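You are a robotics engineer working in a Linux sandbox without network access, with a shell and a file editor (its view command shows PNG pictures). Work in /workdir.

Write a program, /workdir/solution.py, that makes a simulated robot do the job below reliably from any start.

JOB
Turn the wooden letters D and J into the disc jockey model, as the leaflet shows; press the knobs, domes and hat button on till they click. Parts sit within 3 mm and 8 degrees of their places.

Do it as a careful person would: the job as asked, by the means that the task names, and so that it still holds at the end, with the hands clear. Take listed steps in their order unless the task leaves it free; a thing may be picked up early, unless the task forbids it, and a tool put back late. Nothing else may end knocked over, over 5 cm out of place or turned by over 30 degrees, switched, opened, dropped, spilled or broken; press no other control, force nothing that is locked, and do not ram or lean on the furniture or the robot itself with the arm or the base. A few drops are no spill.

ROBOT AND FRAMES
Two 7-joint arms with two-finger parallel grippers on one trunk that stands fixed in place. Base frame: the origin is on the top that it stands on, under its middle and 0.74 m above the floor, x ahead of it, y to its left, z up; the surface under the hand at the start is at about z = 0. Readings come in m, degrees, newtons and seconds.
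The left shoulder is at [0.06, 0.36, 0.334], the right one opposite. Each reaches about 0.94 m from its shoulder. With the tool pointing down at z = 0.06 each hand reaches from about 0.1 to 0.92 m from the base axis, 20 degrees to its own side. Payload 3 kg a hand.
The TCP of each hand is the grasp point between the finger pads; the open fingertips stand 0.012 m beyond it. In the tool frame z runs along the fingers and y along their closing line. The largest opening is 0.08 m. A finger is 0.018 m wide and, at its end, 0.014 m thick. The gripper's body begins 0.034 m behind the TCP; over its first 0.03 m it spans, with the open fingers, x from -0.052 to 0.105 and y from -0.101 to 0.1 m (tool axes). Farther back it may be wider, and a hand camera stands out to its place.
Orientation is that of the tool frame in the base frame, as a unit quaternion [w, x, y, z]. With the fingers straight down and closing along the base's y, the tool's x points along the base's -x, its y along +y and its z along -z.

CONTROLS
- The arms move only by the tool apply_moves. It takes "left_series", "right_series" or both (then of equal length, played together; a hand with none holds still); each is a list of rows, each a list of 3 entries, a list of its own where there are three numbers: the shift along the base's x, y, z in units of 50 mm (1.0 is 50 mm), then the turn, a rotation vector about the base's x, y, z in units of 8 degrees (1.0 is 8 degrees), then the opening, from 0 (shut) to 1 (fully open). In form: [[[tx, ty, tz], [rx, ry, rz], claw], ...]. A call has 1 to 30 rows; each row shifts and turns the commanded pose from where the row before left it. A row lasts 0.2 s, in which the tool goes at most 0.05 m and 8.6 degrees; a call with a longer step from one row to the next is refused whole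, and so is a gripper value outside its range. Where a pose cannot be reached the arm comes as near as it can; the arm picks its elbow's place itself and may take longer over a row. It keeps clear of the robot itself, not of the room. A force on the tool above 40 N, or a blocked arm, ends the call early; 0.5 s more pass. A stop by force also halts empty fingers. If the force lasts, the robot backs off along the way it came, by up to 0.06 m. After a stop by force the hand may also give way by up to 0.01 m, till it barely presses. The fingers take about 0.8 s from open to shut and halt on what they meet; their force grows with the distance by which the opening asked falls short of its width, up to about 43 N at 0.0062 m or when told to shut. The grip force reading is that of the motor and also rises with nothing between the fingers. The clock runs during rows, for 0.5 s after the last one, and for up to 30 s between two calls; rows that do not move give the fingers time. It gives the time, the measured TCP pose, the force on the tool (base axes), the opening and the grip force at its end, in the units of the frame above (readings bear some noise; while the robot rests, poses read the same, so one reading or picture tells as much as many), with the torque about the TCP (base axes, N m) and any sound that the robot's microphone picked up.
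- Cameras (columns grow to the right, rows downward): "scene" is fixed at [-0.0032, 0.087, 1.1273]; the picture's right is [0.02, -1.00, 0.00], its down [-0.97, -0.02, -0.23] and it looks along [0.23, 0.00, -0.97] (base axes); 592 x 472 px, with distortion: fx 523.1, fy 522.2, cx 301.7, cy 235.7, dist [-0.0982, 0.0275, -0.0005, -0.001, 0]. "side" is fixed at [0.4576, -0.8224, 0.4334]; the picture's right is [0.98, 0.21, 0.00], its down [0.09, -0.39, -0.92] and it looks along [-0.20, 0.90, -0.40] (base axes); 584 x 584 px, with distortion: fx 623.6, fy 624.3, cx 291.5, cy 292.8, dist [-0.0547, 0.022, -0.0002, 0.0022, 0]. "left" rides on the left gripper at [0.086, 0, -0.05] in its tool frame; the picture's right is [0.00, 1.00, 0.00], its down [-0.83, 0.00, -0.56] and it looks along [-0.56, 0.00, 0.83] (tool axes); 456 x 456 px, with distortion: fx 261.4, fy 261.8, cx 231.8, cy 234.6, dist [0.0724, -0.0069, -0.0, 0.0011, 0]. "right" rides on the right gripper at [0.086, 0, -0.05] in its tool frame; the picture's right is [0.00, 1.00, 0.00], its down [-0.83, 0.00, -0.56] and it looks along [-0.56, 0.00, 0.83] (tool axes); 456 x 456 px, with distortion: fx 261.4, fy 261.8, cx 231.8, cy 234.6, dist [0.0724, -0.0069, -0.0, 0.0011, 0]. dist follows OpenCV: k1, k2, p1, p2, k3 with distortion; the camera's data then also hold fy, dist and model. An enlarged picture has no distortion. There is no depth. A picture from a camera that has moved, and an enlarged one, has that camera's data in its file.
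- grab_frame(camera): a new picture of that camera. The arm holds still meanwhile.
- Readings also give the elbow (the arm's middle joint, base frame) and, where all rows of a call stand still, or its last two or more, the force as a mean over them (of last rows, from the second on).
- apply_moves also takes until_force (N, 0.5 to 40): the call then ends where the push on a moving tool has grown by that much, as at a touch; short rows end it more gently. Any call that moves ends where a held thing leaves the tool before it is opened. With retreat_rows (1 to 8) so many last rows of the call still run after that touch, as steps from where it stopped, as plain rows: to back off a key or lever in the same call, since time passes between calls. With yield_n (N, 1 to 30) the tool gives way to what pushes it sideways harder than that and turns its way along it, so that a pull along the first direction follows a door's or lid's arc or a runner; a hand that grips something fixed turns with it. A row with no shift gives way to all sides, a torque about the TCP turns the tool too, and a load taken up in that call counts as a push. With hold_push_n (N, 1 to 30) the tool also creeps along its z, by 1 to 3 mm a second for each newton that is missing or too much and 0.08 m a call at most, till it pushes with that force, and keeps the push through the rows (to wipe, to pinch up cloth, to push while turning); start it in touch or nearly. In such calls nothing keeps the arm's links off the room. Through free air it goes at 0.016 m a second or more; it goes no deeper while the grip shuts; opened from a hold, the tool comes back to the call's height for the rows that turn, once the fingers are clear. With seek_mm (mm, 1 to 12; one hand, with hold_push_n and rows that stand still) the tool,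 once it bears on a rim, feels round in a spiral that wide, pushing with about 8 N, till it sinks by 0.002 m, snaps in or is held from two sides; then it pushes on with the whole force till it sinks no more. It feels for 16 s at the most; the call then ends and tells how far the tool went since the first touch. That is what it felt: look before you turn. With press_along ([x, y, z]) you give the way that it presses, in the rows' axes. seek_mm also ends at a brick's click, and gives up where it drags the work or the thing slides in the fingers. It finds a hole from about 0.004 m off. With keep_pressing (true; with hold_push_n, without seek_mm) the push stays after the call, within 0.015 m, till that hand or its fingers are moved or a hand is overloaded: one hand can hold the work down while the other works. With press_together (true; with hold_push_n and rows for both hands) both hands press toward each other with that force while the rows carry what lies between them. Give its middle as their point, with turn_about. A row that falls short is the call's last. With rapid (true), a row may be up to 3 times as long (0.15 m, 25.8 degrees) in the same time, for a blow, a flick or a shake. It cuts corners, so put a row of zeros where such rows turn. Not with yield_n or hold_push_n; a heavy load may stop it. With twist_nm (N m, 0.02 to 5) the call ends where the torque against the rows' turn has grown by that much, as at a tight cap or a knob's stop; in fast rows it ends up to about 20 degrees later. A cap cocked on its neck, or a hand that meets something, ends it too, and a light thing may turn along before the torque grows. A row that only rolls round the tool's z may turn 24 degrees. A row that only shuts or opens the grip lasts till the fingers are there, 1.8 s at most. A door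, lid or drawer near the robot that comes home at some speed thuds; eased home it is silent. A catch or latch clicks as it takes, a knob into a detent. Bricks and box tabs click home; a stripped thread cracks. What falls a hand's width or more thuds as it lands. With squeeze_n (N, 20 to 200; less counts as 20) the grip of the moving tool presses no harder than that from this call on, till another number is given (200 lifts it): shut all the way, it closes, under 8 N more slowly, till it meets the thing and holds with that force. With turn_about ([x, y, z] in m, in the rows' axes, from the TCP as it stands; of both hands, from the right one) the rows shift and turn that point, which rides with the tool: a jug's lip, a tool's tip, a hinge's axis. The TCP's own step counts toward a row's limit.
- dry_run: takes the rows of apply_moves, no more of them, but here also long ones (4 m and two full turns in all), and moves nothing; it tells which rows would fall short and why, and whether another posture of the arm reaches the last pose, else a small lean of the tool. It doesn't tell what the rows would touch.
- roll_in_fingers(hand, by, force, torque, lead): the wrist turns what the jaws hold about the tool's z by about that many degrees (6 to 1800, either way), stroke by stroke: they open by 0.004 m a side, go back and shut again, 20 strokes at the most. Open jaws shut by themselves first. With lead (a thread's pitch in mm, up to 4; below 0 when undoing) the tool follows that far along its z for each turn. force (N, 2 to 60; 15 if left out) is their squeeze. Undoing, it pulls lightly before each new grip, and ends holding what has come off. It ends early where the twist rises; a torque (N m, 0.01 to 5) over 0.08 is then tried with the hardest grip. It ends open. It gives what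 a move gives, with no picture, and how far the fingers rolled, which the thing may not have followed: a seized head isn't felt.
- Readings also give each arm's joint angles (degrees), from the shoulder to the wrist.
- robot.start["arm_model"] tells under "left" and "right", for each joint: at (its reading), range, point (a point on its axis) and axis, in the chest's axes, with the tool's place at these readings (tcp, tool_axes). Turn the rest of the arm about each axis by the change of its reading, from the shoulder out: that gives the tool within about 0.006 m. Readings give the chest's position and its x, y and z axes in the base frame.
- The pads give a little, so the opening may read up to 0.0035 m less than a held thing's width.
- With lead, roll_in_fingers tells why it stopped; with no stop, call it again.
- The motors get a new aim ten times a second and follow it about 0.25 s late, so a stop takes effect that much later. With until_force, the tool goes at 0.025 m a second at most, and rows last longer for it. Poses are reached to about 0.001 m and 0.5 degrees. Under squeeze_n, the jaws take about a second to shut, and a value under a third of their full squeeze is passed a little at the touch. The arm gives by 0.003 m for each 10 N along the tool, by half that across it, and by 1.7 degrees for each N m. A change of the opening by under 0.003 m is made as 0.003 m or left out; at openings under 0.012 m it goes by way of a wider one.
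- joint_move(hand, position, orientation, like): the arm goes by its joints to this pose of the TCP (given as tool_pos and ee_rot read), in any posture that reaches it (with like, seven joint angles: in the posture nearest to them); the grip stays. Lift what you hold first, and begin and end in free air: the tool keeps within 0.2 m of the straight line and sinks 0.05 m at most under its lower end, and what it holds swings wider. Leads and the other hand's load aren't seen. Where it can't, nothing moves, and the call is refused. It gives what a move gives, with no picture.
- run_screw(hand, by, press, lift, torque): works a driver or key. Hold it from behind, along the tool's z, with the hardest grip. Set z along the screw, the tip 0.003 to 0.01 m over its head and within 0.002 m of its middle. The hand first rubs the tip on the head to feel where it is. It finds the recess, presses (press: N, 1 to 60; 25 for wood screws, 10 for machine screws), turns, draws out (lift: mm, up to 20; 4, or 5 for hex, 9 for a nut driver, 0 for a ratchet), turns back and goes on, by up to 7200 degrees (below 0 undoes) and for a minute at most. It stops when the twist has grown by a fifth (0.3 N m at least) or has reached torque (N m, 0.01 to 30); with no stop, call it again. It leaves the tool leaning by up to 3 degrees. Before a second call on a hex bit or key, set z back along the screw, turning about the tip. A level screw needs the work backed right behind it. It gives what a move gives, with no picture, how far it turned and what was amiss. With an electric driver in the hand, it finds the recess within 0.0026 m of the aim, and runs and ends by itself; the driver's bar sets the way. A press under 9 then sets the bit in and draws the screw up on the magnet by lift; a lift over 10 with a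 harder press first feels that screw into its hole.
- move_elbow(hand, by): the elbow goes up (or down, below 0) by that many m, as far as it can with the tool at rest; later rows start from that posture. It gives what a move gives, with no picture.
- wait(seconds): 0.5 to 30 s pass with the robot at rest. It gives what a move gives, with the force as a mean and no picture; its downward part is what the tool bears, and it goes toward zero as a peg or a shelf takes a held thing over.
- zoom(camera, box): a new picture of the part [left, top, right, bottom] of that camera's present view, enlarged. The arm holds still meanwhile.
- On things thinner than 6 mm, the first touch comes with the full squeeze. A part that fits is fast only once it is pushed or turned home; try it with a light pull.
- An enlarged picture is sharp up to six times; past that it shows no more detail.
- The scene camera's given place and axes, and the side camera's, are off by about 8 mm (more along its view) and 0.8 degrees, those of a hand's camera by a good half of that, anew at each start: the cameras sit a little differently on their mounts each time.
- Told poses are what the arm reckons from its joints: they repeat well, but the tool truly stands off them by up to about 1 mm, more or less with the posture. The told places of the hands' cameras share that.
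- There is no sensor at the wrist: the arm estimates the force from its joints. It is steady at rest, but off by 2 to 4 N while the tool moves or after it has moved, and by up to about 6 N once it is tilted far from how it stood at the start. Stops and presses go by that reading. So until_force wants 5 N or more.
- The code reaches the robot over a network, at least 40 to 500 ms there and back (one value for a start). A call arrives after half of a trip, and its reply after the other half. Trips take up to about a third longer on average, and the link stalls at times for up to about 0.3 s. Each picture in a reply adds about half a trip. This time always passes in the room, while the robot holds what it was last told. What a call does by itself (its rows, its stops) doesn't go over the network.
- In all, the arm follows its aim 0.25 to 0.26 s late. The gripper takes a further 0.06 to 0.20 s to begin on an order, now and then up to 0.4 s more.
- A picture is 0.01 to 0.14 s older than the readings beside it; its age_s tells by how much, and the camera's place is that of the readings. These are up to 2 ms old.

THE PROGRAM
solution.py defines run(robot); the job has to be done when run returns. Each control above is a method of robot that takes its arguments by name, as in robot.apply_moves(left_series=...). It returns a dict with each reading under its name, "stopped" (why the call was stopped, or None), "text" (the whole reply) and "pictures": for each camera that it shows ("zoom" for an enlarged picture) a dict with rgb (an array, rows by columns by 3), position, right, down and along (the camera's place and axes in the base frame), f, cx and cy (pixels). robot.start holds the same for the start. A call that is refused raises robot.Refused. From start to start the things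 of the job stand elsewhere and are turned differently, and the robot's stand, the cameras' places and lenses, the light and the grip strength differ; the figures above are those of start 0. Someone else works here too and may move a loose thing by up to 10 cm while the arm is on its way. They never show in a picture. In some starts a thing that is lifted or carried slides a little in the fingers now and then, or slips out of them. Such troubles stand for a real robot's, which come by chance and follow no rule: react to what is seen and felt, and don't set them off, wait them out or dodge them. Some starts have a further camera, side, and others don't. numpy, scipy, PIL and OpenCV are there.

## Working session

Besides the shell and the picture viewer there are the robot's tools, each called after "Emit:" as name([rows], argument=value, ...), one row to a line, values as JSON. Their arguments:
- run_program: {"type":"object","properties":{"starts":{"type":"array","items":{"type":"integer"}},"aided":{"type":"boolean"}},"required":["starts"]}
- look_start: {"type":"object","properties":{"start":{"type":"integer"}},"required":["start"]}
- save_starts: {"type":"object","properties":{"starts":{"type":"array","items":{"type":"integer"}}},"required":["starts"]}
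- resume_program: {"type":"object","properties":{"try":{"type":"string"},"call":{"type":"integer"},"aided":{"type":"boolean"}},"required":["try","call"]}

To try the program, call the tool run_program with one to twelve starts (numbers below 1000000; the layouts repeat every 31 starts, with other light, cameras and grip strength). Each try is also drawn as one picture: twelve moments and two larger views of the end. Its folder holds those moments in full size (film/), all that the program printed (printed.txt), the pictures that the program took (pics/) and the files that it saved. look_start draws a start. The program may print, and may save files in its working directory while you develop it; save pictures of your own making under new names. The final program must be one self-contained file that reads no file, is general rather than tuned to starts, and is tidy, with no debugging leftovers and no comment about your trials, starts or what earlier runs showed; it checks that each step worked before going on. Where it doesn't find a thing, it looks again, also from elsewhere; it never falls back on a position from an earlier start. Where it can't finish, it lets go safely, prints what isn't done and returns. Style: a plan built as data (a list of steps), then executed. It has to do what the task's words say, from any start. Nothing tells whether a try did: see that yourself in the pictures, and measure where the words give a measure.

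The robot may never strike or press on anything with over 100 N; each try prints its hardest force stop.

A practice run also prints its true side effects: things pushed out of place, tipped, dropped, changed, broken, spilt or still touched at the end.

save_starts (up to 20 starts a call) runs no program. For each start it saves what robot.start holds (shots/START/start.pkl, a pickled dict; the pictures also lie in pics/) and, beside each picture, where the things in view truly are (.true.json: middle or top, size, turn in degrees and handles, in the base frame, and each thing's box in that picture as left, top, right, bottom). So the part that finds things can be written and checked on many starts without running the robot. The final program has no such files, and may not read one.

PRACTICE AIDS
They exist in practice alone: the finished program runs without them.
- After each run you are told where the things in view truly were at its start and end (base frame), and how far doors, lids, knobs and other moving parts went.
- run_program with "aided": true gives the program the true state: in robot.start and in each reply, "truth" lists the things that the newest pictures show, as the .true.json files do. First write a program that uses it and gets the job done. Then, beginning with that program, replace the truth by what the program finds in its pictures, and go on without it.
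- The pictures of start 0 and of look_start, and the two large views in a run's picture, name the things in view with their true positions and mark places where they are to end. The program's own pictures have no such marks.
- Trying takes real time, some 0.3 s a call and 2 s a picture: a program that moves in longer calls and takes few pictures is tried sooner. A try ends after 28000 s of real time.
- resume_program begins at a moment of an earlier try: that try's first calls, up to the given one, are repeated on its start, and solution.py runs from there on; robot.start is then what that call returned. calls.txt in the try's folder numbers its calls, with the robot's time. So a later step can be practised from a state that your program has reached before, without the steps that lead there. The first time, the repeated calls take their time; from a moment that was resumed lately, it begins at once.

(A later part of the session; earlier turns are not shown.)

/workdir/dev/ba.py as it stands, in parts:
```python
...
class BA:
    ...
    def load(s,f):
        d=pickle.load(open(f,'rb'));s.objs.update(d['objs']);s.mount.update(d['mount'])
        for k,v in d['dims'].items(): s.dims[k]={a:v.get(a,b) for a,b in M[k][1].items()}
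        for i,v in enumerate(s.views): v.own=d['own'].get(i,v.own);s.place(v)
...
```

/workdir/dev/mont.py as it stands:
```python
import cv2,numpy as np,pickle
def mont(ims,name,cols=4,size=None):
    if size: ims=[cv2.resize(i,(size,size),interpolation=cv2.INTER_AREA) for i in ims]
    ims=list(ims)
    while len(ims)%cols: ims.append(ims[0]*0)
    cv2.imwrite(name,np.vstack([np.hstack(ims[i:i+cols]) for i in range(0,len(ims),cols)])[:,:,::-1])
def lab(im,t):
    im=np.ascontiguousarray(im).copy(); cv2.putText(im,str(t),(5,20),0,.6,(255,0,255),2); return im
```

```bash
cd /workdir; python - <<'E'
import json,glob
for s in (0,12):
    f=sorted(glob.glob(f'shots/{s}/pics/*scene*.true.json'))
    d=json.load(open(f[0]))
    print(s,[ (t if not isinstance(t,dict) else {k:t[k] for k in t if k!='box'}) for t in (d if isinstance(d,list) else d.get('things',d))][:20])
E
ls runs | tail -30; ls runs/033_start43 | head -30; ls runs/033_start43/pics | wc -l
```

```text
0 [{'name': 'model stage', 'centre': [0.222, 0.081, 0.015], 'size': [0.25, 0.16, 0.029], 'yaw': -26.0, 'tilt': 0, 'foot_top_z': [0.0, 0.029]}, {'name': 'toy speaker', 'centre': [0.39, 0.457, 0.041], 'size': [0.044, 0.04, 0.07], 'yaw': 105.0, 'tilt': 0, 'foot_top_z': [0.006, 0.076]}, {'name': 'desk leg', 'centre': [0.283, 0.243, 0.037], 'size': [0.024, 0.024, 0.061], 'yaw': 120.0, 'tilt': 0, 'foot_top_z': [0.006, 0.067]}, {'name': 'toy speaker', 'centre': [0.442, 0.349, 0.039], 'size': [0.044, 0.04, 0.07], 'yaw': -103.0, 'tilt': 10, 'foot_top_z': [0.0, 0.077]}, {'name': 'desk leg', 'centre': [0.321, 0.306, 0.037], 'size': [0.024, 0.024, 0.061], 'yaw': 165.0, 'tilt': 0, 'foot_top_z': [0.006, 0.067]}, {'name': 'toy record', 'centre': [0.164, 0.524, 0.005], 'size': [0.042, 0.042, 0.009], 'yaw': -62.0, 'tilt': 0, 'foot_top_z':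 [0.0, 0.009]}, {'name': 'desk top', 'centre': [0.255, 0.402, 0.015], 'size': [0.136, 0.054, 0.017], 'yaw': -90.0, 'tilt': 0, 'foot_top_z': [0.006, 0.023]}, {'name': 'mixer block', 'centre': [0.524, 0.418, 0.011], 'size': [0.028, 0.048, 0.021], 'yaw': 15.0, 'tilt': 0, 'foot_top_z': [0.0, 0.021]}, {'name': 'trouser block', 'centre': [0.413, -0.03, 0.028], 'size': [0.038, 0.024, 0.056], 'yaw': 65.0, 'tilt': 0, 'foot_top_z': [0.0, 0.056]}, {'name': 'shirt block', 'centre': [0.208, -0.218, 0.03], 'size': [0.072, 0.024, 0.048], 'yaw': 88.0, 'tilt': 0, 'foot_top_z': [0.006, 0.054]}, {'name': 'reaching arm', 'centre': [0.205, -0.285, 0.012], 'size': [0.031, 0.063, 0.014], 'yaw': -90.0, 'tilt': 0, 'foot_top_z': [0.005, 0.019]}, {'name': 'raised arm', 'centre': [0.485, -0.145, 0.008], 'size': [0.039, 0.018, 0.044], 'yaw': -124.0, 'tilt': 90, 'foot_top_z': [-0.004, 0.021]}, {'name': 'j-shaped head', 'centre': [0.233, -0.34, 0.031], 'size': [0.046, 0.02, 0.061], 'yaw': 13.0, 'tilt': 0, 'foot_top_z': [0.0, 0.061]}, {'name': 'd-shaped hat', 'centre': [0.338, -0.216, 0.031], 'size': [0.052, 0.02, 0.05], 'yaw': 145.0, 'tilt': 0, 'foot_top_z': [0.006, 0.056]}, {'name': 'toy headphones', 'centre': [0.427, -0.324, 0.013], 'size': [0.081, 0.026, 0.072], 'yaw': -97.0, 'tilt': 89, 'foot_top_z': [0.0, 0.027]}, {'name': 'mixer knob', 'centre': [0.218, 0.301, 0.014], 'size': [0.014, 0.014, 0.015], 'yaw': -38.0, 'tilt': 0, 'foot_top_z': [0.006, 0.021]}]
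12 [{'name': 'model stage', 'centre': [0.289, 0.072, 0.015], 'size': [0.25, 0.16, 0.029], 'yaw': -88.0, 'tilt': 0, 'foot_top_z': [0.0, 0.029]}, {'name': 'toy speaker', 'centre': [0.518, 0.432, 0.035], 'size': [0.044, 0.04, 0.07], 'yaw': 66.0, 'tilt': 0, 'foot_top_z': [0.0, 0.07]}, {'name': 'desk leg', 'centre': [0.407, 0.36, 0.037], 'size': [0.024, 0.024, 0.061], 'yaw': 106.0, 'tilt': 0, 'foot_top_z': [0.006, 0.067]}, {'name': 'toy record', 'centre': [0.173, 0.433, 0.011], 'size': [0.042, 0.042, 0.009], 'yaw': 170.0, 'tilt': 0, 'foot_top_z': [0.006, 0.015]}, {'name': 'toy speaker', 'centre': [0.15, 0.178, 0.035], 'size': [0.044, 0.04, 0.07], 'yaw': -94.0, 'tilt': 0, 'foot_top_z': [0.0, 0.07]}, {'name': 'desk leg', 'centre': [0.322, 0.39, 0.037], 'size': [0.024, 0.024, 0.061], 'yaw': -90.0, 'tilt': 0, 'foot_top_z': [0.006, 0.067]}, {'name': 'toy record', 'centre': [0.477, 0.514, 0.005], 'size': [0.042, 0.042, 0.009], 'yaw': -119.0, 'tilt': 0, 'foot_top_z': [0.0, 0.009]}, {'name': 'desk top', 'centre': [0.255, 0.402, 0.015], 'size': [0.136, 0.054, 0.017], 'yaw': -90.0, 'tilt': 0, 'foot_top_z': [0.006, 0.023]}, {'name': 'mixer block', 'centre': [0.126, 0.541, 0.011], 'size': [0.028, 0.048, 0.021], 'yaw': 5.0, 'tilt': 0, 'foot_top_z': [0.0, 0.021]}, {'name': 'trouser block', 'centre': [0.092, -0.075, 0.028], 'size': [0.038, 0.024, 0.056], 'yaw': -34.0, 'tilt': 0, 'foot_top_z': [0.0, 0.056]}, {'name': 'shirt block', 'centre': [0.2, -0.273, 0.03], 'size': [0.072, 0.024, 0.048], 'yaw': -1.0, 'tilt': 0, 'foot_top_z': [0.006, 0.054]}, {'name': 'reaching arm', 'centre': [0.215, -0.33, 0.01], 'size': [0.031, 0.063, 0.014], 'yaw': 71.0, 'tilt': 14, 'foot_top_z': [-0.003, 0.023]}, {'name': 'raised arm', 'centre': [0.52, -0.205, 0.008], 'size': [0.039, 0.018, 0.044], 'yaw': -172.0, 'tilt':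 90, 'foot_top_z': [-0.004, 0.021]}, {'name': 'j-shaped head', 'centre': [0.289, -0.286, 0.037], 'size': [0.046, 0.02, 0.061], 'yaw': 168.0, 'tilt': 0, 'foot_top_z': [0.006, 0.067]}, {'name': 'd-shaped hat', 'centre': [0.249, -0.164, 0.031], 'size': [0.052, 0.02, 0.05], 'yaw': -49.0, 'tilt': 0, 'foot_top_z': [0.006, 0.056]}, {'name': 'toy headphones', 'centre': [0.391, -0.279, 0.037], 'size': [0.081, 0.026, 0.072], 'yaw': 142.0, 'tilt': 39, 'foot_top_z': [0.001, 0.073]}]
029_start1
029_start12
029_start24
029_start25
029_start26
029_start28
029_start29
029_start30
029_start5
030_start31
030_start32
030_start37
030_start38
030_start39
030_start42
030_start47
030_start57
031_start0
032_start0
032_start31
033_start36
033_start43
033_start44
033_start48
033_start51
033_start59
033_start62
033_start70
034_start0
035_start0
calls.txt
cp_s0.pkl
cp_s1.pkl
cp_s11.pkl
cp_s12.pkl
cp_s13.pkl
cp_s14.pkl
cp_s15.pkl
cp_s16.pkl
cp_s17.pkl
cp_s18.pkl
cp_s19.pkl
cp_s2.pkl
cp_s3.pkl
cp_s4.pkl
cp_s5.pkl
cp_s6.pkl
cp_s7.pkl
cp_s8.pkl
cp_s9.pkl
cp_stock.pkl
film
film.png
log.txt
moves.pkl
ov
pics
printed.txt
solution.py
start.pkl
596
```

```bash
cd /workdir; grep -E "^\[.*\] (==|TROUBLE|take|nudge|review|END)" runs/033_start43/log.txt | cut -c1-150 | sed -n '/reaching arm 0/,$p' | head -90
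```

```text
[ 700|1111| 169|405] == reaching arm 0
[ 700|1183| 201|405] nudge REACHIN(215,-329,10.7)y71^14 left cost 4.20 w 72 lean 33 [30.  0.  0.]
[ 753|1222| 203|424] TROUBLE reaching arm NoWay('the left arm finds no way there') 
[ 753|1222| 203|424] == reaching arm 1
[ 753|1265| 228|424] nudge REACHIN(215,-329,10.7)y71^14 left cost 6.19 w 72 lean 33 [30.  0.  0.]
[ 809|1312| 229|447] TROUBLE reaching arm NoWay('the left arm finds no way there') 
[ 809|1312| 229|447] == reaching arm 2
[ 809|1338| 245|447] nudge REACHIN(215,-329,10.7)y71^14 left cost 5.05 w 72 lean 15 [-15. -26.   0.]
[ 844|1370| 246|459] == reaching arm 3
[ 844|1370| 246|459] review [ 0.2   -0.355  0.   ]
[ 863|1397| 251|468] TROUBLE reaching arm Setback('there is no way to take the part') 
[ 863|1397| 251|468] == reaching arm 8
[ 863|1397| 251|468] review [ 0.206 -0.525  0.   ]
[ 876|1458| 290|474] nudge REACHIN(210,-342,6.7)y98 left cost 5.72 w 72 lean 33 [ 21. -21.   0.]
[ 928|1499| 291|491] TROUBLE reaching arm NoWay('the left arm finds no way there') 
[ 928|1499| 291|491] == reaching arm 9
[ 928|1540| 308|491] nudge REACHIN(210,-342,6.7)y98 left cost 7.30 w 72 lean 33 [ 21. -21.   0.]
[ 956|1564| 309|504] TROUBLE reaching arm NoWay('the left arm finds no way there') 
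[ 956|1564| 309|504] == reaching arm 10
[ 956|1682| 355|504] nudge REACHIN(210,-342,6.7)y98 left cost 4.16 w 72 lean 0 [-30.   0.   0.]
[1040|1765| 362|525] TROUBLE reaching arm NoWay('the left arm finds no way there') 
[1040|1765| 362|525] == reaching arm 11
[1040|1768| 365|525] TROUBLE reaching arm Setback('there is no way to take the part') 
[1040|1768| 365|525] == raised arm 0
[1040|1768| 365|525] review [ 0.299 -0.341  0.   ]
[1074|1855| 401|537] take RAISED_(519,-206,9.3)y-172^89 right cost 6.23 w 10 lean 0 0 aside
[1139|1922| 402|557] == raised arm 1
[1139|1922| 402|557] review [ 0.5   -0.348  0.   ]
[1151|1937| 405|564] take RAISED_(500,-348,8.1)y10^90 right cost 3.45 w 10 lean 45 45 
[1193|1998| 407|592] == J head 0
[1193|2009| 412|592] take HEAD(289,-286,35.8)y168 left cost 0.80 w 20 lean 0 0 
[1245|2078| 416|626] == D hat 0
[1245|2080| 418|626] take HAT(248,-164,30.3)y131 left cost 0.76 w 20 lean 0 0 
[1275|2135| 420|651] == headphones 0
[1275|2142| 424|651] take HEADPHO(391,-279,36.9)y-38^38 left cost 1.77 w 16 lean 41 15 
[1326|2338| 426|675] TROUBLE headphones Setback('the part does not go home') 
[1326|2338| 426|675] == headphones 1
[1330|2351| 426|679] review [0.316 0.072 0.   ]
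[1376|2538| 430|700] TROUBLE headphones Setback('the part does not go home') 
[1376|2538| 430|700] == headphones 2
[1380|2553| 430|704] review [0.314 0.074 0.   ]
[1407|2605| 434|721] == headphones 3
[1407|2605| 434|721] review [ 0.284 -0.207  0.   ]
[1427|2682| 491|730] take HEADPHO(250,-243,16.9)y120^95 left cost 5.10 w 68 lean 10 10 aside
[1502|2758| 492|758] == headphones 4
[1502|2758| 492|758] review [ 0.521 -0.284  0.   ]
[1525|2779| 494|768] take HEADPHO(521,-284,10.5)y-180^94 right cost 2.62 w 68 lean 35 60 
[1564|2841| 496|795] == hat button 0
[1564|2841| 497|795] take BUTTON(162,-16,6.4)y66 right cost 1.19 w 15 lean 0 0 
[1601|2904| 499|824] == left speaker 0
[1601|2912| 506|824] take SPEAKER(518,431,34.7)y66 left cost 2.04 w 40 lean 0 0 
[1665|2995| 508|862] == right speaker 0
[1665|2997| 510|862] take SPEAKER(150,178,34.6)y-94 right cost 2.12 w 40 lean 15 15 
[1731|3075| 513|904] == left dome 0
[1731|3080| 518|904] take DOME(324,329,18.4)y-4 right cost 1.75 w 24 lean 0 0 
[1774|3155| 520|935] == left dome 1
[1792|3187| 521|949] == right dome 0
[1792|3192| 524|949] take DOME(315,231,15.9)y-89^21 right cost 2.54 w 24 lean 25 45 
[1853|3264| 528|986] == reaching arm 16
[1853|3276| 540|986] nudge REACHIN(210,-342,6.7)y98 left cost 3.31 w 72 lean 30 [-15. -26.   0.]
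[1888|3305| 541|1001] == reaching arm 17
[1888|3305| 541|1001] review [ 0.195 -0.369  0.   ]
[1908|3336| 551|1010] nudge REACHIN(204,-354,6.5)y137 left cost 4.25 w 72 lean 30 [ -8. -29.   0.]
[1952|3379| 552|1032] == reaching arm 18
[1952|3379| 552|1032] review [ 0.197 -0.384  0.   ]
[1967|3412| 571|1041] nudge REACHIN(199,-376,7.1)y145 left cost 3.79 w 72 lean 30 [-15. -26.   0.]
[2013|3452| 571|1056] == reaching arm 19
[2013|3452| 571|1056] review [ 0.184 -0.401  0.   ]
[2029|3469| 573|1065] TROUBLE reaching arm Setback('there is no way to take the part') 
[2029|3469| 573|1065] review [ 0.186 -0.213  0.   ]
[2069|3502| 576|1082] END ['reaching arm'] rss 232
```

```bash
cd /workdir; ls runs/033_start43/pics | awk -F_ '$1>=455 && $1<=475' | head -40; sed -n 455,475p runs/033_start43/calls.txt | cut -c1-100
```

```text
455_zoom.json
455_zoom.png
460_zoom.json
460_zoom.png
455 837.8 s apply_moves
456 838.0 s zoom
457 840.0 s apply_moves
458 840.9 s apply_moves
459 844.0 s apply_moves
460 848.0 s joint_move
461 850.0 s joint_move
462 851.8 s joint_move
463 854.2 s joint_move
464 854.4 s zoom
465 857.6 s joint_move
466 857.7 s zoom
467 862.8 s joint_move
468 862.9 s zoom
469 869.0 s joint_move
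470 869.2 s zoom
471 873.4 s joint_move
472 873.6 s zoom
473 875.9 s joint_move
474 876.0 s zoom
475 906.9 s apply_moves
```

```bash
cd /workdir; ls runs/033_start43/pics | tail -8; ls runs/033_start43/ov | tail -3;  ls runs/033_start43/pics | awk -F_ '$1>=430 && $1<=500' | grep png; cat dev/ovm.py; grep -n "def keep" -A14 dev/hooks.py; grep -n "def say" -A8 dev/hooks.py
```

```text
986_zoom.json
986_zoom.png
988_zoom.json
988_zoom.png
993_zoom.json
993_zoom.png
998_zoom.json
998_zoom.png
1080_278.pkl
1080_279.jpg
1080_279.pkl
432_zoom.png
439_zoom.png
441_zoom.png
443_zoom.png
447_zoom.png
451_zoom.png
453_zoom.png
455_zoom.png
460_zoom.png
"""python dev/ovm.py run_dir first last [cols] [size] -> tmp/a.png"""
import sys,glob,os;sys.path.insert(0,'/workdir/dev')
from mont import *
d,a,b=sys.argv[1],int(sys.argv[2]),int(sys.argv[3]);cols=int(sys.argv[4]) if len(sys.argv)>4 else 4;size=int(sys.argv[5]) if len(sys.argv)>5 else 380
fs=sorted([f for f in glob.glob(f'/workdir/runs/{d}/ov/*.jpg') if a<=int(os.path.basename(f)[:4])<=b],key=lambda f:int(f.split('_')[-1][:-4]))
mont([lab(cv2.resize(cv2.imread(f)[...,::-1],(size,size),interpolation=cv2.INTER_AREA),os.path.basename(f)[:-4]) for f in fs],'/workdir/tmp/a.png',min(cols,len(fs)))
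57:def keep(view,bodies,others):
58-    if '/runs/' not in os.getcwd(): return
59-    im=np.clip(view.rgb,0,255).astype('u1').copy()
60-    for b in bodies:
61-        e=visible_edges(view,b,[o for o in list(bodies)+list(others) if o is not b],300)
62-        for p in view.project(carry(b.pose,e.points(b.shape)))[0]: cv2.circle(im,tuple(np.round(p*8).astype(int)),7,(255,0,0) if b.kind is HEADPHONES else (0,255,255),-1,cv2.LINE_AA,3)
63-    os.makedirs('ov',exist_ok=True);KEPT[0]+=1
64-    cv2.imwrite('ov/%04d_%d.jpg'%(CALLS[0],KEPT[0]),im[...,::-1],[1,85])
65-    pickle.dump(pack(dict(view=view,bodies=list(bodies),others=list(others))),open('ov/%04d_%d.pkl'%(CALLS[0],KEPT[0]),'wb'))
66-def sounds(c): return [l for l in c.reply['text'].split('\n') if not l.startswith(('left','right','chest','time','stopped'))]
67-def resumed(robot):
68-    return RESUME and restore(robot,'/workdir/runs/%s/cp_%s.pkl'%RESUME)
69-RESUME=None
21:def say(*a):
22-    if LOG[0] is None: LOG[0]=open('log.txt','a') if '/runs/' in os.getcwd() else __import__('sys').stdout
23-    print('[%4.0f|%4.0f|%4.0f|%d]'%(CELL[0].reply['time'],time.time()-T0,time.process_time(),CALLS[0]),*a,flush=True,file=LOG[0])
24-def desc(b):
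25-    R=b.pose[:3,:3];return '%s(%.0f,%.0f,%.1f)y%.0f%s'%(KNAME[b.kind][:7],*(b.centre/MM),np.arctan2(R[1,0],R[0,0])/DEG,'' if R[2,2]>.999 else '^%.0f'%(np.arccos(R[2,2])/DEG))
26-def diff(a,b,axes=np.eye(3)):
27-    return '%s mm %s deg'%(((b[:3,3]-a[:3,3])@axes/MM).round(2),(vector_of(b[:3,:3]@a[:3,:3].T)@axes/DEG).round(1))
28-_init=Cell.__init__
29-def init(self,robot): _init(self,robot);CELL[:]=[self]
```

```bash
cd /workdir; python - <<'E'
import sys,glob;sys.path.insert(0,'dev')
from mont import *
fs=['runs/033_start43/pics/%03d_zoom.png'%i for i in (439,443,447,451,455,460)]
mont([lab(cv2.resize(cv2.imread(f)[...,::-1],(480,480),interpolation=cv2.INTER_AREA),f[-12:]) for f in fs],'tmp/a.png',3)
E
```

```text
(no output)
```

View /workdir/tmp/a.png

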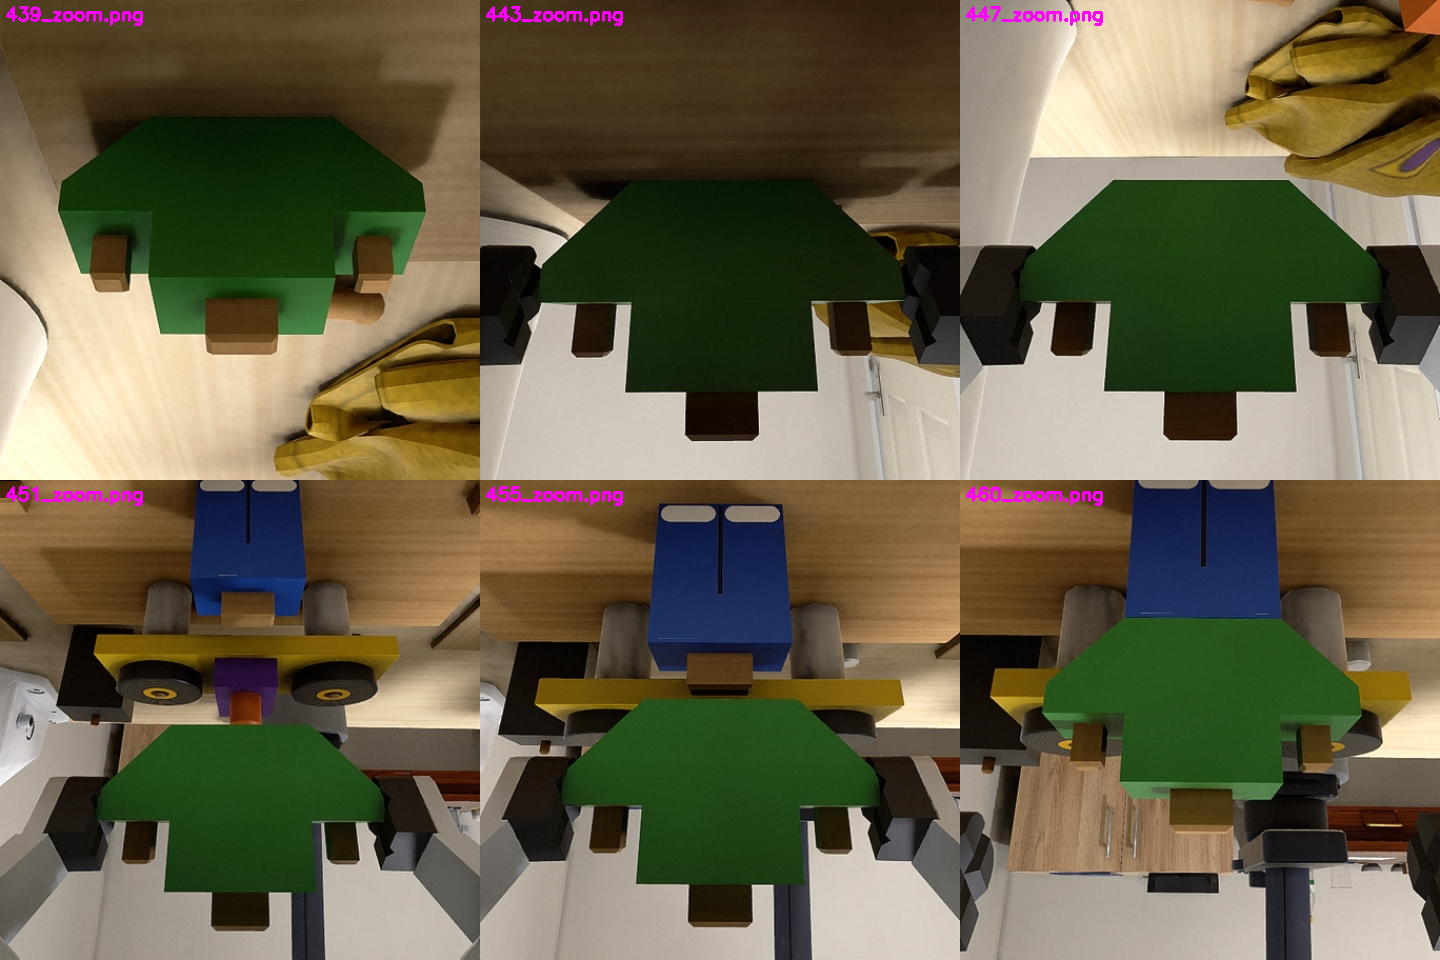

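```bash
cd /workdir; grep -h "END" runs/033_*/log.txt; sed -n '/== headphones 0/,/== headphones 3/p' runs/033_start43/log.txt | grep -v -E "refused|dry" | cut -c1-190 | head -70
```

```text
[1375|2266| 313|797] END [] rss 237
[2069|3502| 576|1082] END ['reaching arm'] rss 232
[2801|5355|2322|1219] END ['shirt', 'reaching arm', 'raised arm', 'J head', 'D hat', 'headphones', 'hat button'] rss 236
[1652|3231| 302|946] END [] rss 346
[2876|5210| 873|1465] END [] rss 357
[1542|2467| 282|830] END [] rss 241
[1762|2897| 315|963] END [] rss 230
[1960|3308| 787|1036] END ['right record'] rss 235
[1275|2135| 420|651] == headphones 0
[1275|2142| 424|651] take HEADPHO(391,-279,36.9)y-38^38 left cost 1.77 w 16 lean 41 15 
[1283|2149| 424|655]    watch [ 0.25 -0.11  0.32] mm [-0.3  0.4 -0. ] deg share 0.97 last 0.97 of 285 sd [0.31 0.38 0.43]
[1286|2152| 424|657]    watch [0.17 0.03 0.4 ] mm [-0.3  0.4 -0. ] deg share 0.95 last 0.91 of 203 sd [0.22 0.27 0.29]
[1289|2154| 424|659]    watch [0.22 0.13 0.49] mm [-0.3  0.4 -0.1] deg share 0.94 last 0.92 of 215 sd [0.18 0.22 0.23]
[1290|2156| 424|660]    miss [0.66 0.6  0.07] mm [ 0.1 -0.2 -0.1] deg width 15.8 force 33 [ 0.6 -0.8 -0.2]
[1294|2164| 424|663]    load [-0.14  0.01 -0.06] mm [-0.4  0.2  0. ] deg firm 0.97 slid 0.96 got 0.97 of 221
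[1298|2176| 424|667]    load [-0.06 -0.01 -0.09] mm [-0.4  0.2  0. ] deg firm 0.97 slid 0.97 got 0.97 of 221
[1298|2176| 424|667]    watch [-0.35 -0.26 -0.55] mm [0.  0.  0.1] deg share 0.90 last 0.90 of 240 sd [0.53 0.45 1.1 ]
[1302|2185| 425|669]    load [-0.04  0.02 -0.07] mm [-0.4  0.2  0. ] deg firm 0.96 slid 0.97 got 0.96 of 221
[1302|2185| 425|669]    watch [ 0.06 -0.32 -0.66] mm [0.1 0.2 0.1] deg share 0.92 last 0.94 of 282 sd [0.25 0.34 0.73]
[1304|2189| 425|671]    load [-0.12 -0.01 -0.07] mm [-0.4  0.3  0.1] deg firm 0.96 slid 0.95 got 0.96 of 218
[1304|2190| 426|671]    watch [ 0.08 -0.36 -0.62] mm [0.1 0.2 0.1] deg share 0.92 last 0.94 of 291 sd [0.19 0.28 0.53]
[1307|2202| 426|673]    push 9 True [ 0.3  -0.37  7.38] mm [ 0.1 -0.  -0. ] deg [ 1.9 -1.6  2.1] ['head pan, tilt: [12.7, 62.7]']
[1309|2214| 426|674]    push 18 True [ 0.2  -0.8   7.08] mm [-0.3 -0.2 -0. ] deg [ 2.1 -2.8  4.7] ['head pan, tilt: [12.7, 62.7]']
[1326|2338| 426|675]    seek [ 2.5  -0.77  6.88] mm [-0.4 -0.2 -0.4] deg ['the left tool went since the first touch: [0.0023, 0.0001, 0.0]', 'head pan, tilt: [12.7, 62.7]']
[1326|2338| 426|675] TROUBLE headphones Setback('the part does not go home') 
[1326|2338| 426|675] == headphones 1
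[1330|2351| 426|679] review [0.316 0.072 0.   ]
[1342|2377| 427|688]    model [-0.57  0.29  0.11] mm [-0.  0.  0.] deg share 0.87 of 5633
[1342|2377| 427|688]    verify D hat [0.34 0.17 0.  ] mm [-0.2  0.3 -0.3] deg views 3 share 0.96 of 592 colour 0.85 rival 0.00
[1342|2377| 427|688]    verify raised arm [0.73 0.54 0.53] mm [ 4.6  0.7 -0.7] deg views 2 share 0.85 of 152 colour 0.96 rival 0.17
[1342|2377| 427|688]    verify front knob [-0.53  0.2   0.35] mm [ 0.8  1.  -0.7] deg views 2 share 0.91 of 170 colour 0.84 rival 0.00
[1342|2378| 428|688]    verify rear knob [-0.55  0.08  0.21] mm [ 0.6  0.6 -0.3] deg views 2 share 0.90 of 157 colour 0.89 rival 0.00
[1342|2378| 428|688]    verify right record [-0.16 -0.02 -0.25] mm [ 0.5  1.3 -0.4] deg views 3 share 0.91 of 512 colour 0.79 rival 0.00
[1342|2378| 428|688]    verify left record [ 0.41 -0.27 -0.65] mm [-0.8  1.1  0.6] deg views 2 share 0.93 of 399 colour 0.70 rival 0.00
[1348|2392| 429|692]    load [ 0.05 -0.   -0.05] mm [-0.4  0.1 -0. ] deg firm 0.98 slid 0.98 got 0.98 of 221
[1348|2392| 429|692]    watch [ 0.33  0.15 -1.65] mm [-0.3 -0.1 -0. ] deg share 0.99 last 0.99 of 207 sd [0.49 0.47 1.03]
[1352|2398| 429|694]    load [ 0.09  0.   -0.06] mm [-0.3  0.  -0. ] deg firm 0.98 slid 0.98 got 0.98 of 222
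[1352|2398| 429|694]    watch [ 0.72  0.44 -1.18] mm [-0.4  0.1 -0.1] deg share 0.95 last 0.98 of 238 sd [0.25 0.38 0.65]
[1353|2401| 429|696]    load [ 0.1   0.02 -0.09] mm [-0.4  0.  -0.1] deg firm 0.96 slid 0.97 got 0.96 of 222
[1353|2402| 430|696]    watch [ 0.74  0.59 -0.49] mm [-0.6  0.1 -0.2] deg share 0.96 last 0.97 of 248 sd [0.19 0.3  0.47]
[1357|2411| 430|698]    push 9 True [ 0.4  -0.33  7.83] mm [ 0.1  0.1 -0.3] deg [ 1.2 -1.7  0.9] ['head pan, tilt: [12.7, 62.7]']
[1359|2422| 430|699]    push 18 True [ 0.1  -0.1   7.93] mm [-0.3 -0.2  0.1] deg [ 0.4 -0.7  1.5] ['head pan, tilt: [12.7, 62.7]']
[1376|2538| 430|700]    seek [ 1.2  -2.13  7.63] mm [-0.  -0.1 -0.1] deg ['the left tool went since the first touch: [0.0006, -0.0026, -0.0001]', 'head pan, tilt: [12.7, 62.7]']
[1376|2538| 430|700] TROUBLE headphones Setback('the part does not go home') 
[1376|2538| 430|700] == headphones 2
[1380|2553| 430|704] review [0.314 0.074 0.   ]
[1390|2576| 431|713]    model [-0.46 -1.13  0.43] mm [-0.  0.  0.] deg share 0.82 of 5546
[1390|2576| 431|713]    verify D hat [ 0.74 -0.04  0.11] mm [-0.3  0.1  0.8] deg views 3 share 0.95 of 610 colour 0.85 rival 0.00
[1390|2576| 431|713]    verify raised arm [1.   0.35 0.85] mm [4.9 0.2 1.1] deg views 2 share 0.89 of 171 colour 0.95 rival 0.23
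[1390|2576| 431|713]    verify front knob [-0.77  0.16  0.37] mm [ 0.8  1.4 -0.4] deg views 2 share 0.93 of 162 colour 0.86 rival 0.00
[1390|2577| 432|713]    verify rear knob [-0.64  0.24  0.22] mm [1.1 0.3 0.2] deg views 2 share 0.91 of 153 colour 0.84 rival 0.00
[1390|2577| 432|713]    verify right record [-0.07 -0.02 -0.44] mm [-0.5  1.4  0.4] deg views 3 share 0.91 of 560 colour 0.80 rival 0.00
[1390|2577| 432|713]    verify left record [-0.01 -0.21 -0.32] mm [-1.1  1.  -0.2] deg views 2 share 0.93 of 380 colour 0.68 rival 0.00
[1396|2589| 434|716]    load [ 2.54 -0.03  0.71] mm [-0.   1.9  0.1] deg firm 0.62 slid 0.95 got 0.95 of 239
[1403|2601| 434|718]    push 5 True [ 0.54 -0.13 -0.33] mm [-0.1  0.3 -0.1] deg [ 1.7 -0.9  1.1] ['head pan, tilt: [12.7, 62.7]']
[1407|2605| 434|721] == headphones 3
```

```bash
cd /workdir; sed -n '/== hat button 0/,/== left speaker 0/p' runs/033_start51/log.txt | grep -v -E "refused|dry|verify (raised|front|rear|right|left|reach)|examine" | sed "s/\['head pan.*//" | cut -c1-170 | sed 's/^\[ *\([0-9]*\)|[ 0-9]*|[ 0-9]*|/[\1|/' | head -75
```

```text
[1662|819] == hat button 0
[1662|819] take BUTTON(258,-336,7.6)y171^89 left cost 8.86 w 15 lean 45 45 aside
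[1680|824]    watch [-0.42  1.08  1.05] mm [-0.   0.   0.1] deg share 0.94 last 0.94 of 61 sd [0.3  0.31 0.67]
[1684|826]    watch [-0.44  1.03  1.28] mm [ 0.  -0.   0.1] deg share 0.94 last 0.93 of 60 sd [0.21 0.22 0.42]
[1686|828]    watch [-0.52  1.04  0.98] mm [ 0.4 -0.   0. ] deg share 0.94 last 0.95 of 71 sd [0.17 0.18 0.33]
[1688|829]    miss [-0.54  0.66  0.18] mm [ 0.1  0.  -0.1] deg width 13.9 force 37 [ 1.1 -0.4 -0.9]
[1691|832]    load [-0.89 -0.02  0.74] mm [-0.1  0.3  0.1] deg firm 0.96 slid 0.99 got 0.96 of 41
[1699|840]    load [-0.86 -0.03  0.72] mm [-0.2  0.3  0.2] deg firm 0.95 slid 0.98 got 0.95 of 41
[1706|842]    push 5 True [-0.35 -0.44 -0.43] mm [ 0.   0.3 -0. ] deg [0.  1.  4.1] []
[1711|845] == hat button 1
[1711|845] review [ 0.32 -0.18  0.  ]
[1759|867] take BUTTON(320,-182,13.8)y91^89 left cost 2.40 w 15 lean 15 75 
[1779|875]    watch [-0.93  0.48 -0.6 ] mm [-0.  -1.1  0.3] deg share 0.99 last 0.99 of 79 sd [0.48 0.3  0.52]
[1782|877]    watch [-0.55  0.57 -0.02] mm [ 0.3 -1.1  0.3] deg share 0.97 last 0.96 of 82 sd [0.35 0.21 0.32]
[1784|879]    watch [-0.18  0.66  0.38] mm [ 0.5 -0.9  0.2] deg share 0.97 last 0.97 of 82 sd [0.26 0.17 0.23]
[1786|880]    miss [ 1.61 -0.94  0.18] mm [ 0.3 -0.6  0.2] deg width 14.1 force 37 [ 0.  -0.6  0. ]
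[1789|883]    load [-0.49  0.08 -0.42] mm [-0.2 -0.4 -0.8] deg firm 0.91 slid 0.64 got 0.91 of 73
[1795|887]    load [-0.45  0.05 -0.4 ] mm [-0.2 -0.2 -0.7] deg firm 0.94 slid 0.94 got 0.94 of 73
[1795|887]    watch [-0.01 -0.25  0.44] mm [ 0.   0.2 -0.1] deg share 0.88 last 0.88 of 203 sd [0.3  0.35 0.79]
[1797|889]    load [-0.45  0.06 -0.42] mm [-0.2 -0.3 -0.7] deg firm 0.94 slid 0.94 got 0.94 of 73
[1797|889]    watch [ 0.07 -0.24  0.35] mm [-0.   0.4 -0. ] deg share 0.90 last 0.92 of 127 sd [0.22 0.25 0.57]
[1798|891]    load [-0.41  0.05 -0.42] mm [-0.2 -0.3 -0.7] deg firm 0.95 slid 0.95 got 0.95 of 73
[1798|891]    watch [ 0.07 -0.22  0.39] mm [-0.   0.5 -0.1] deg share 0.91 last 0.98 of 136 sd [0.18 0.2  0.4 ]
[1801|893]    push 9 True [0.84 0.02 6.88] mm [ 0.1 -0.   0.4] deg [-0.3 -0.1  1.9] []
[1803|894]    push 18 True [-0.4  -0.2   6.59] mm [ 0.3 -0.1  0. ] deg [0.4 0.4 3. ] []
[1820|895]    seek [3.44 0.32 6.29] mm [ 0.3  0.3 -0. ] deg ['the left tool went since the first touch: [0.0029, 0.0008, -0.0001]']
[1820|895] TROUBLE hat button Setback('the part does not go home') 
[1820|895] == hat button 2
[1824|899] review [0.313 0.06  0.   ]
[1836|905]    model [-1.02  0.58 -0.33] mm [ 0.   0.  -0.1] deg share 0.82 of 5869
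[1836|905]    verify headphones [ 0.6  -0.06 -0.37] mm [-0.   0.  -1.2] deg views 3 share 0.88 of 780 colour 0.87 rival 0.00
[1843|909]    load [-0.38  0.   -0.39] mm [-0.  -0.3 -0.1] deg firm 0.98 slid 0.98 got 0.98 of 73
[1843|909]    watch [ 1.25 -0.44  0.37] mm [-0.1  0.2  0. ] deg share 0.88 last 0.88 of 246 sd [0.31 0.34 0.73]
[1844|911]    load [-0.37  0.02 -0.39] mm [-0.  -0.3 -0.2] deg firm 0.99 slid 0.99 got 0.99 of 73
[1844|911]    watch [ 1.15 -0.54  0.89] mm [-0.2  0.2 -0.1] deg share 0.87 last 0.87 of 178 sd [0.22 0.24 0.51]
[1847|913]    load [-0.38  0.   -0.39] mm [-0.  -0.3 -0.1] deg firm 0.99 slid 0.99 got 0.99 of 73
[1847|913]    watch [ 1.03 -0.57  0.91] mm [-0.2  0.2 -0.1] deg share 0.86 last 0.81 of 192 sd [0.18 0.2  0.39]
[1850|915]    push 9 True [ 0.07 -0.41  6.24] mm [ 0.1 -0.1 -0.2] deg [0.9 2.  2.8] []
[1851|916]    push 18 True [-0.2  -0.6   6.24] mm [0. 0. 0.] deg [0.8 2.1 3.1] []
[1868|917]    seek [ 2.37 -0.41  5.84] mm [ 0.1 -0.  -0.3] deg ['the left tool went since the first touch: [0.0028, 0.0004, 0.0]']
[1868|917] TROUBLE hat button Setback('the part does not go home') 
[1868|917] == hat button 3
[1872|921] review [0.314 0.059 0.   ]
[1885|927]    model [-1.02  0.55 -0.81] mm [-0.   0.   0.2] deg share 0.80 of 5885
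[1885|927]    verify headphones [ 0.46  0.24 -0.45] mm [-0.   0.  -1.5] deg views 3 share 0.88 of 732 colour 0.89 rival 0.00
[1917|936]    load [-0.5  -0.   -0.25] mm [ 0.  -0.3  0. ] deg firm 0.94 slid 0.95 got 0.94 of 72
[1924|938]    push 5 True [0.28 0.08 0.7 ] mm [ 0.3  0.3 -0.2] deg [2.4 0.2 2.7] []
[1929|941] == hat button 4
[1929|941] review [0.32  0.505 0.   ]
[1985|970] take BUTTON(316,506,7.4)y-0^89 left cost 2.14 w 15 lean 30 60 
[1992|974]    watch [-0.04 -0.11  1.05] mm [ 0.4  0.  -0.1] deg share 0.93 last 0.93 of 76 sd [0.3  0.32 0.67]
[1995|976]    watch [-0.13 -0.21  1.32] mm [ 0.7  0.1 -0. ] deg share 0.95 last 0.96 of 76 sd [0.21 0.22 0.41]
[1998|978]    watch [-0.15 -0.09  0.93] mm [0.8 0.3 0.1] deg share 0.95 last 0.94 of 80 sd [0.17 0.19 0.3 ]
[1999|979]    miss [-0.42 -0.48  0.07] mm [-0.1 -0.3 -0.2] deg width 14.1 force 37 [1.3 1.3 0.6]
[2002|982]    load [-0.52  0.03  0.19] mm [-0.  -0.7  0. ] deg firm 0.94 slid 0.86 got 0.94 of 51
[2012|987]    load [-0.53  0.01  0.32] mm [-0.  -1.2  0. ] deg firm 0.88 slid 0.86 got 0.88 of 51
[2012|987]    watch [ 0.8   0.24 -0.39] mm [ 0.  -0.1 -1.5] deg share 0.95 last 0.95 of 84 sd [0.31 0.5  0.31]
[2013|989]    load [-0.48  0.04  0.25] mm [-0.  -1.   0.1] deg firm 0.88 slid 0.89 got 0.88 of 53
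[2013|989]    watch [ 0.66  0.15 -0.39] mm [ 0.1 -0.2 -1.6] deg share 0.97 last 0.98 of 86 sd [0.22 0.34 0.22]
[2015|991]    load [-0.45  0.06  0.22] mm [-0.1 -1.   0.1] deg firm 0.87 slid 0.91 got 0.87 of 52
[2015|991]    watch [ 0.54  0.1  -0.37] mm [ 0.3 -0.3 -1.7] deg share 0.97 last 0.97 of 99 sd [0.18 0.27 0.18]
[2017|993]    push 9 True [-0.07 -0.51  6.6 ] mm [-0. -0. -0.] deg [1.4 0.6 2.7] []
[2019|994]    push 18 True [ 0.7 -0.   6.8] mm [ 0.4 -0.2  0.1] deg [ 1.3 -0.3  3.2] []
[2036|995]    seek [ 2.23 -0.12  6.3 ] mm [-0.1  0.   0.5] deg ['the left tool went since the first touch: [0.0027, -0.0001, -0.0001]']
[2036|995] TROUBLE hat button Setback('the part does not go home') 
[2036|995] == hat button 5
[2040|999] review [0.311 0.06  0.   ]
[2050|1006]    model [-0.41 -0.51 -0.02] mm [-0.   0.   1.9] deg share 0.78 of 5715
[2050|1006]    verify headphones [ 0.57  0.9  -0.01] mm [ 0.   0.  -2.3] deg views 2 share 0.90 of 486 colour 0.90 rival 0.00
[2055|1009]    load [-0.32 -0.06  0.21] mm [-0.  -1.4  0. ] deg firm 0.92 slid 0.88 got 0.92 of 50
[2055|1009]    watch [0.91 1.53 0.11] mm [-0.1 -0.  -1.9] deg share 0.97 last 0.97 of 84 sd [0.32 0.56 0.3 ]
[2057|1011]    load [-0.32 -0.02  0.16] mm [ 0.  -1.4 -0.1] deg firm 0.89 slid 0.95 got 0.89 of 52
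[2057|1011]    watch [0.94 1.7  0.2 ] mm [-0.2 -0.1 -1.9] deg share 0.98 last 0.98 of 94 sd [0.23 0.37 0.22]
[2059|1013]    load [-0.38 -0.05  0.17] mm [ 0. -1. -0.] deg firm 0.92 slid 0.94 got 0.92 of 52
[2059|1013]    watch [0.89 1.83 0.23] mm [-0.4 -0.1 -1.9] deg share 0.98 last 0.96 of 113 sd [0.18 0.29 0.18]
```

```bash
cd /workdir; sed -n '/== hat button 5/,/== left speaker 0/p' runs/033_start51/log.txt | grep -E "==|TROUBLE|take|push|seek|examine" | sed "s/\['head pan.*//" | cut -c1-150 | sed 's/^\[ *\([0-9]*\)|[ 0-9]*|[ 0-9]*|/[\1|/' | head -70; grep -E "BUTTON" runs/033_start51/log.txt | head -8 | cut -c1-150; python dev/ovm.py 033_start51 875 893 4 380
```

```text
[2036|995] == hat button 5
[2061|1015]    push 9 True [0.75 0.03 6.46] mm [-0.2 -0.2 -0.2] deg [1.4 1.4 3.2] []
[2063|1016]    push 18 True [0.   0.4  6.26] mm [-0.4  0.2 -0.2] deg [3.3 1.6 3.6] []
[2080|1017]    seek [ 0.95 -2.37  5.86] mm [-0.2  0.2 -0.5] deg ['the left tool went since the first touch: [0.0002, -0.0025, -0.0002]']
[2080|1017] TROUBLE hat button Setback('the part does not go home') 
[2080|1017] == hat button 6
[2113|1036]    push 5 False [-0.19 -0.45 -1.15] mm [-0.1 -0.  -0.1] deg [0.7 0.2 5. ] []
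[2119|1040] == hat button 7
[2142|1052]    examine BUTTON(394,-299,13.5)y60^91 views 3 share 0.89 colour 0.81 rival 0.95
[2153|1057]    examine BUTTON(394,-299,13.5)y59^89 views 5 share 0.90 colour 0.77 rival 0.88
[2153|1057] take BUTTON(394,-299,13.5)y59^89 right cost 3.39 w 15 lean 0 90 
[2184|1079]    push 9 True [0.03 1.33 5.92] mm [ 0.1 -0.  -0.2] deg [-3.7  1.  -1.1] []
[2185|1080]    push 18 True [-0.2  -0.3   5.82] mm [ 0.3 -0.2  0.1] deg [-4.4  4.9  0.3] []
[2202|1081]    seek [0.73 0.03 5.82] mm [ 0.3 -0.4  0.2] deg ['the right tool went since the first touch: [0.001, -0.0015, 0.0001]']
[2202|1081] TROUBLE hat button Setback('the part does not go home') 
[2202|1081] == hat button 8
[2232|1102]    push 9 True [0.   0.12 6.29] mm [ 0.1 -0.1  0.4] deg [-3.8  4.3  0.9] []
[2234|1103]    push 18 True [0.1  0.2  6.19] mm [0.4 0.1 0.1] deg [-2.7  2.3  1.4] []
[2251|1104]    seek [ 0.6  -1.88  6.09] mm [ 0.3  0.1 -1. ] deg ['the right tool went since the first touch: [-0.0001, -0.0026, 0.0]']
[2251|1104] TROUBLE hat button Setback('the part does not go home') 
[2251|1104] == hat button 9
[2280|1120]    push 5 True [ 0.11 -0.11 -0.27] mm [-0.  -0.1 -0. ] deg [-0.6  2.6 -1.7] []
[2285|1123] == hat button 10
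[2299|1129]    examine BUTTON(316,-141,13.4)y107^88 views 3 share 0.86 colour 0.90 rival 0.76
[2299|1129] take BUTTON(316,-141,13.4)y107^88 left cost 2.66 w 15 lean 15 75 
[2344|1156]    push 9 True [ 0.09 -0.14  1.73] mm [-0.3  0.3 -0.3] deg [0.  2.6 1.5] []
[2345|1157]    push 18 True [ 0.3  -0.2   1.63] mm [ 0.2 -0.1  0.1] deg [0.2 1.4 4.7] []
[2350|1161] == hat button 11
[2362|1169]    push 31 False [ 1.65 -2.09 -0.74] mm [-0.3 -0.2  0. ] deg [ 1.2  1.1 22. ] ['heard: snap']
[2367|1174] == left speaker 0
[ 193| 293|  55|116]    examine BUTTON(258,-335,8.2)y-4^88 views 4 share 0.85 colour 0.90 rival 0.90
[ 214| 312|  56|122]    examine BUTTON(258,-336,7.3)y-15^88 views 6 share 0.83 colour 0.89 rival 0.91
[ 224| 322|  58|126]    examine BUTTON(258,-336,7.6)y171^89 views 8 share 0.86 colour 0.87 rival 0.78
[1662|2866| 773|819] take BUTTON(258,-336,7.6)y171^89 left cost 8.86 w 15 lean 45 45 aside
[1730|2942| 775|855]    examine BUTTON(320,-182,14.1)y90^89 views 3 share 0.88 colour 0.92 rival 1.00
[1739|2950| 776|859]    examine BUTTON(320,-182,13.5)y67^89 views 5 share 0.93 colour 0.83 rival 0.95
[1749|2960| 778|863]    examine BUTTON(320,-182,13.7)y85^89 views 7 share 0.90 colour 0.82 rival 0.97
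[1759|2969| 779|867]    examine BUTTON(320,-182,13.8)y91^89 views 9 share 0.91 colour 0.75 rival 0.95
```

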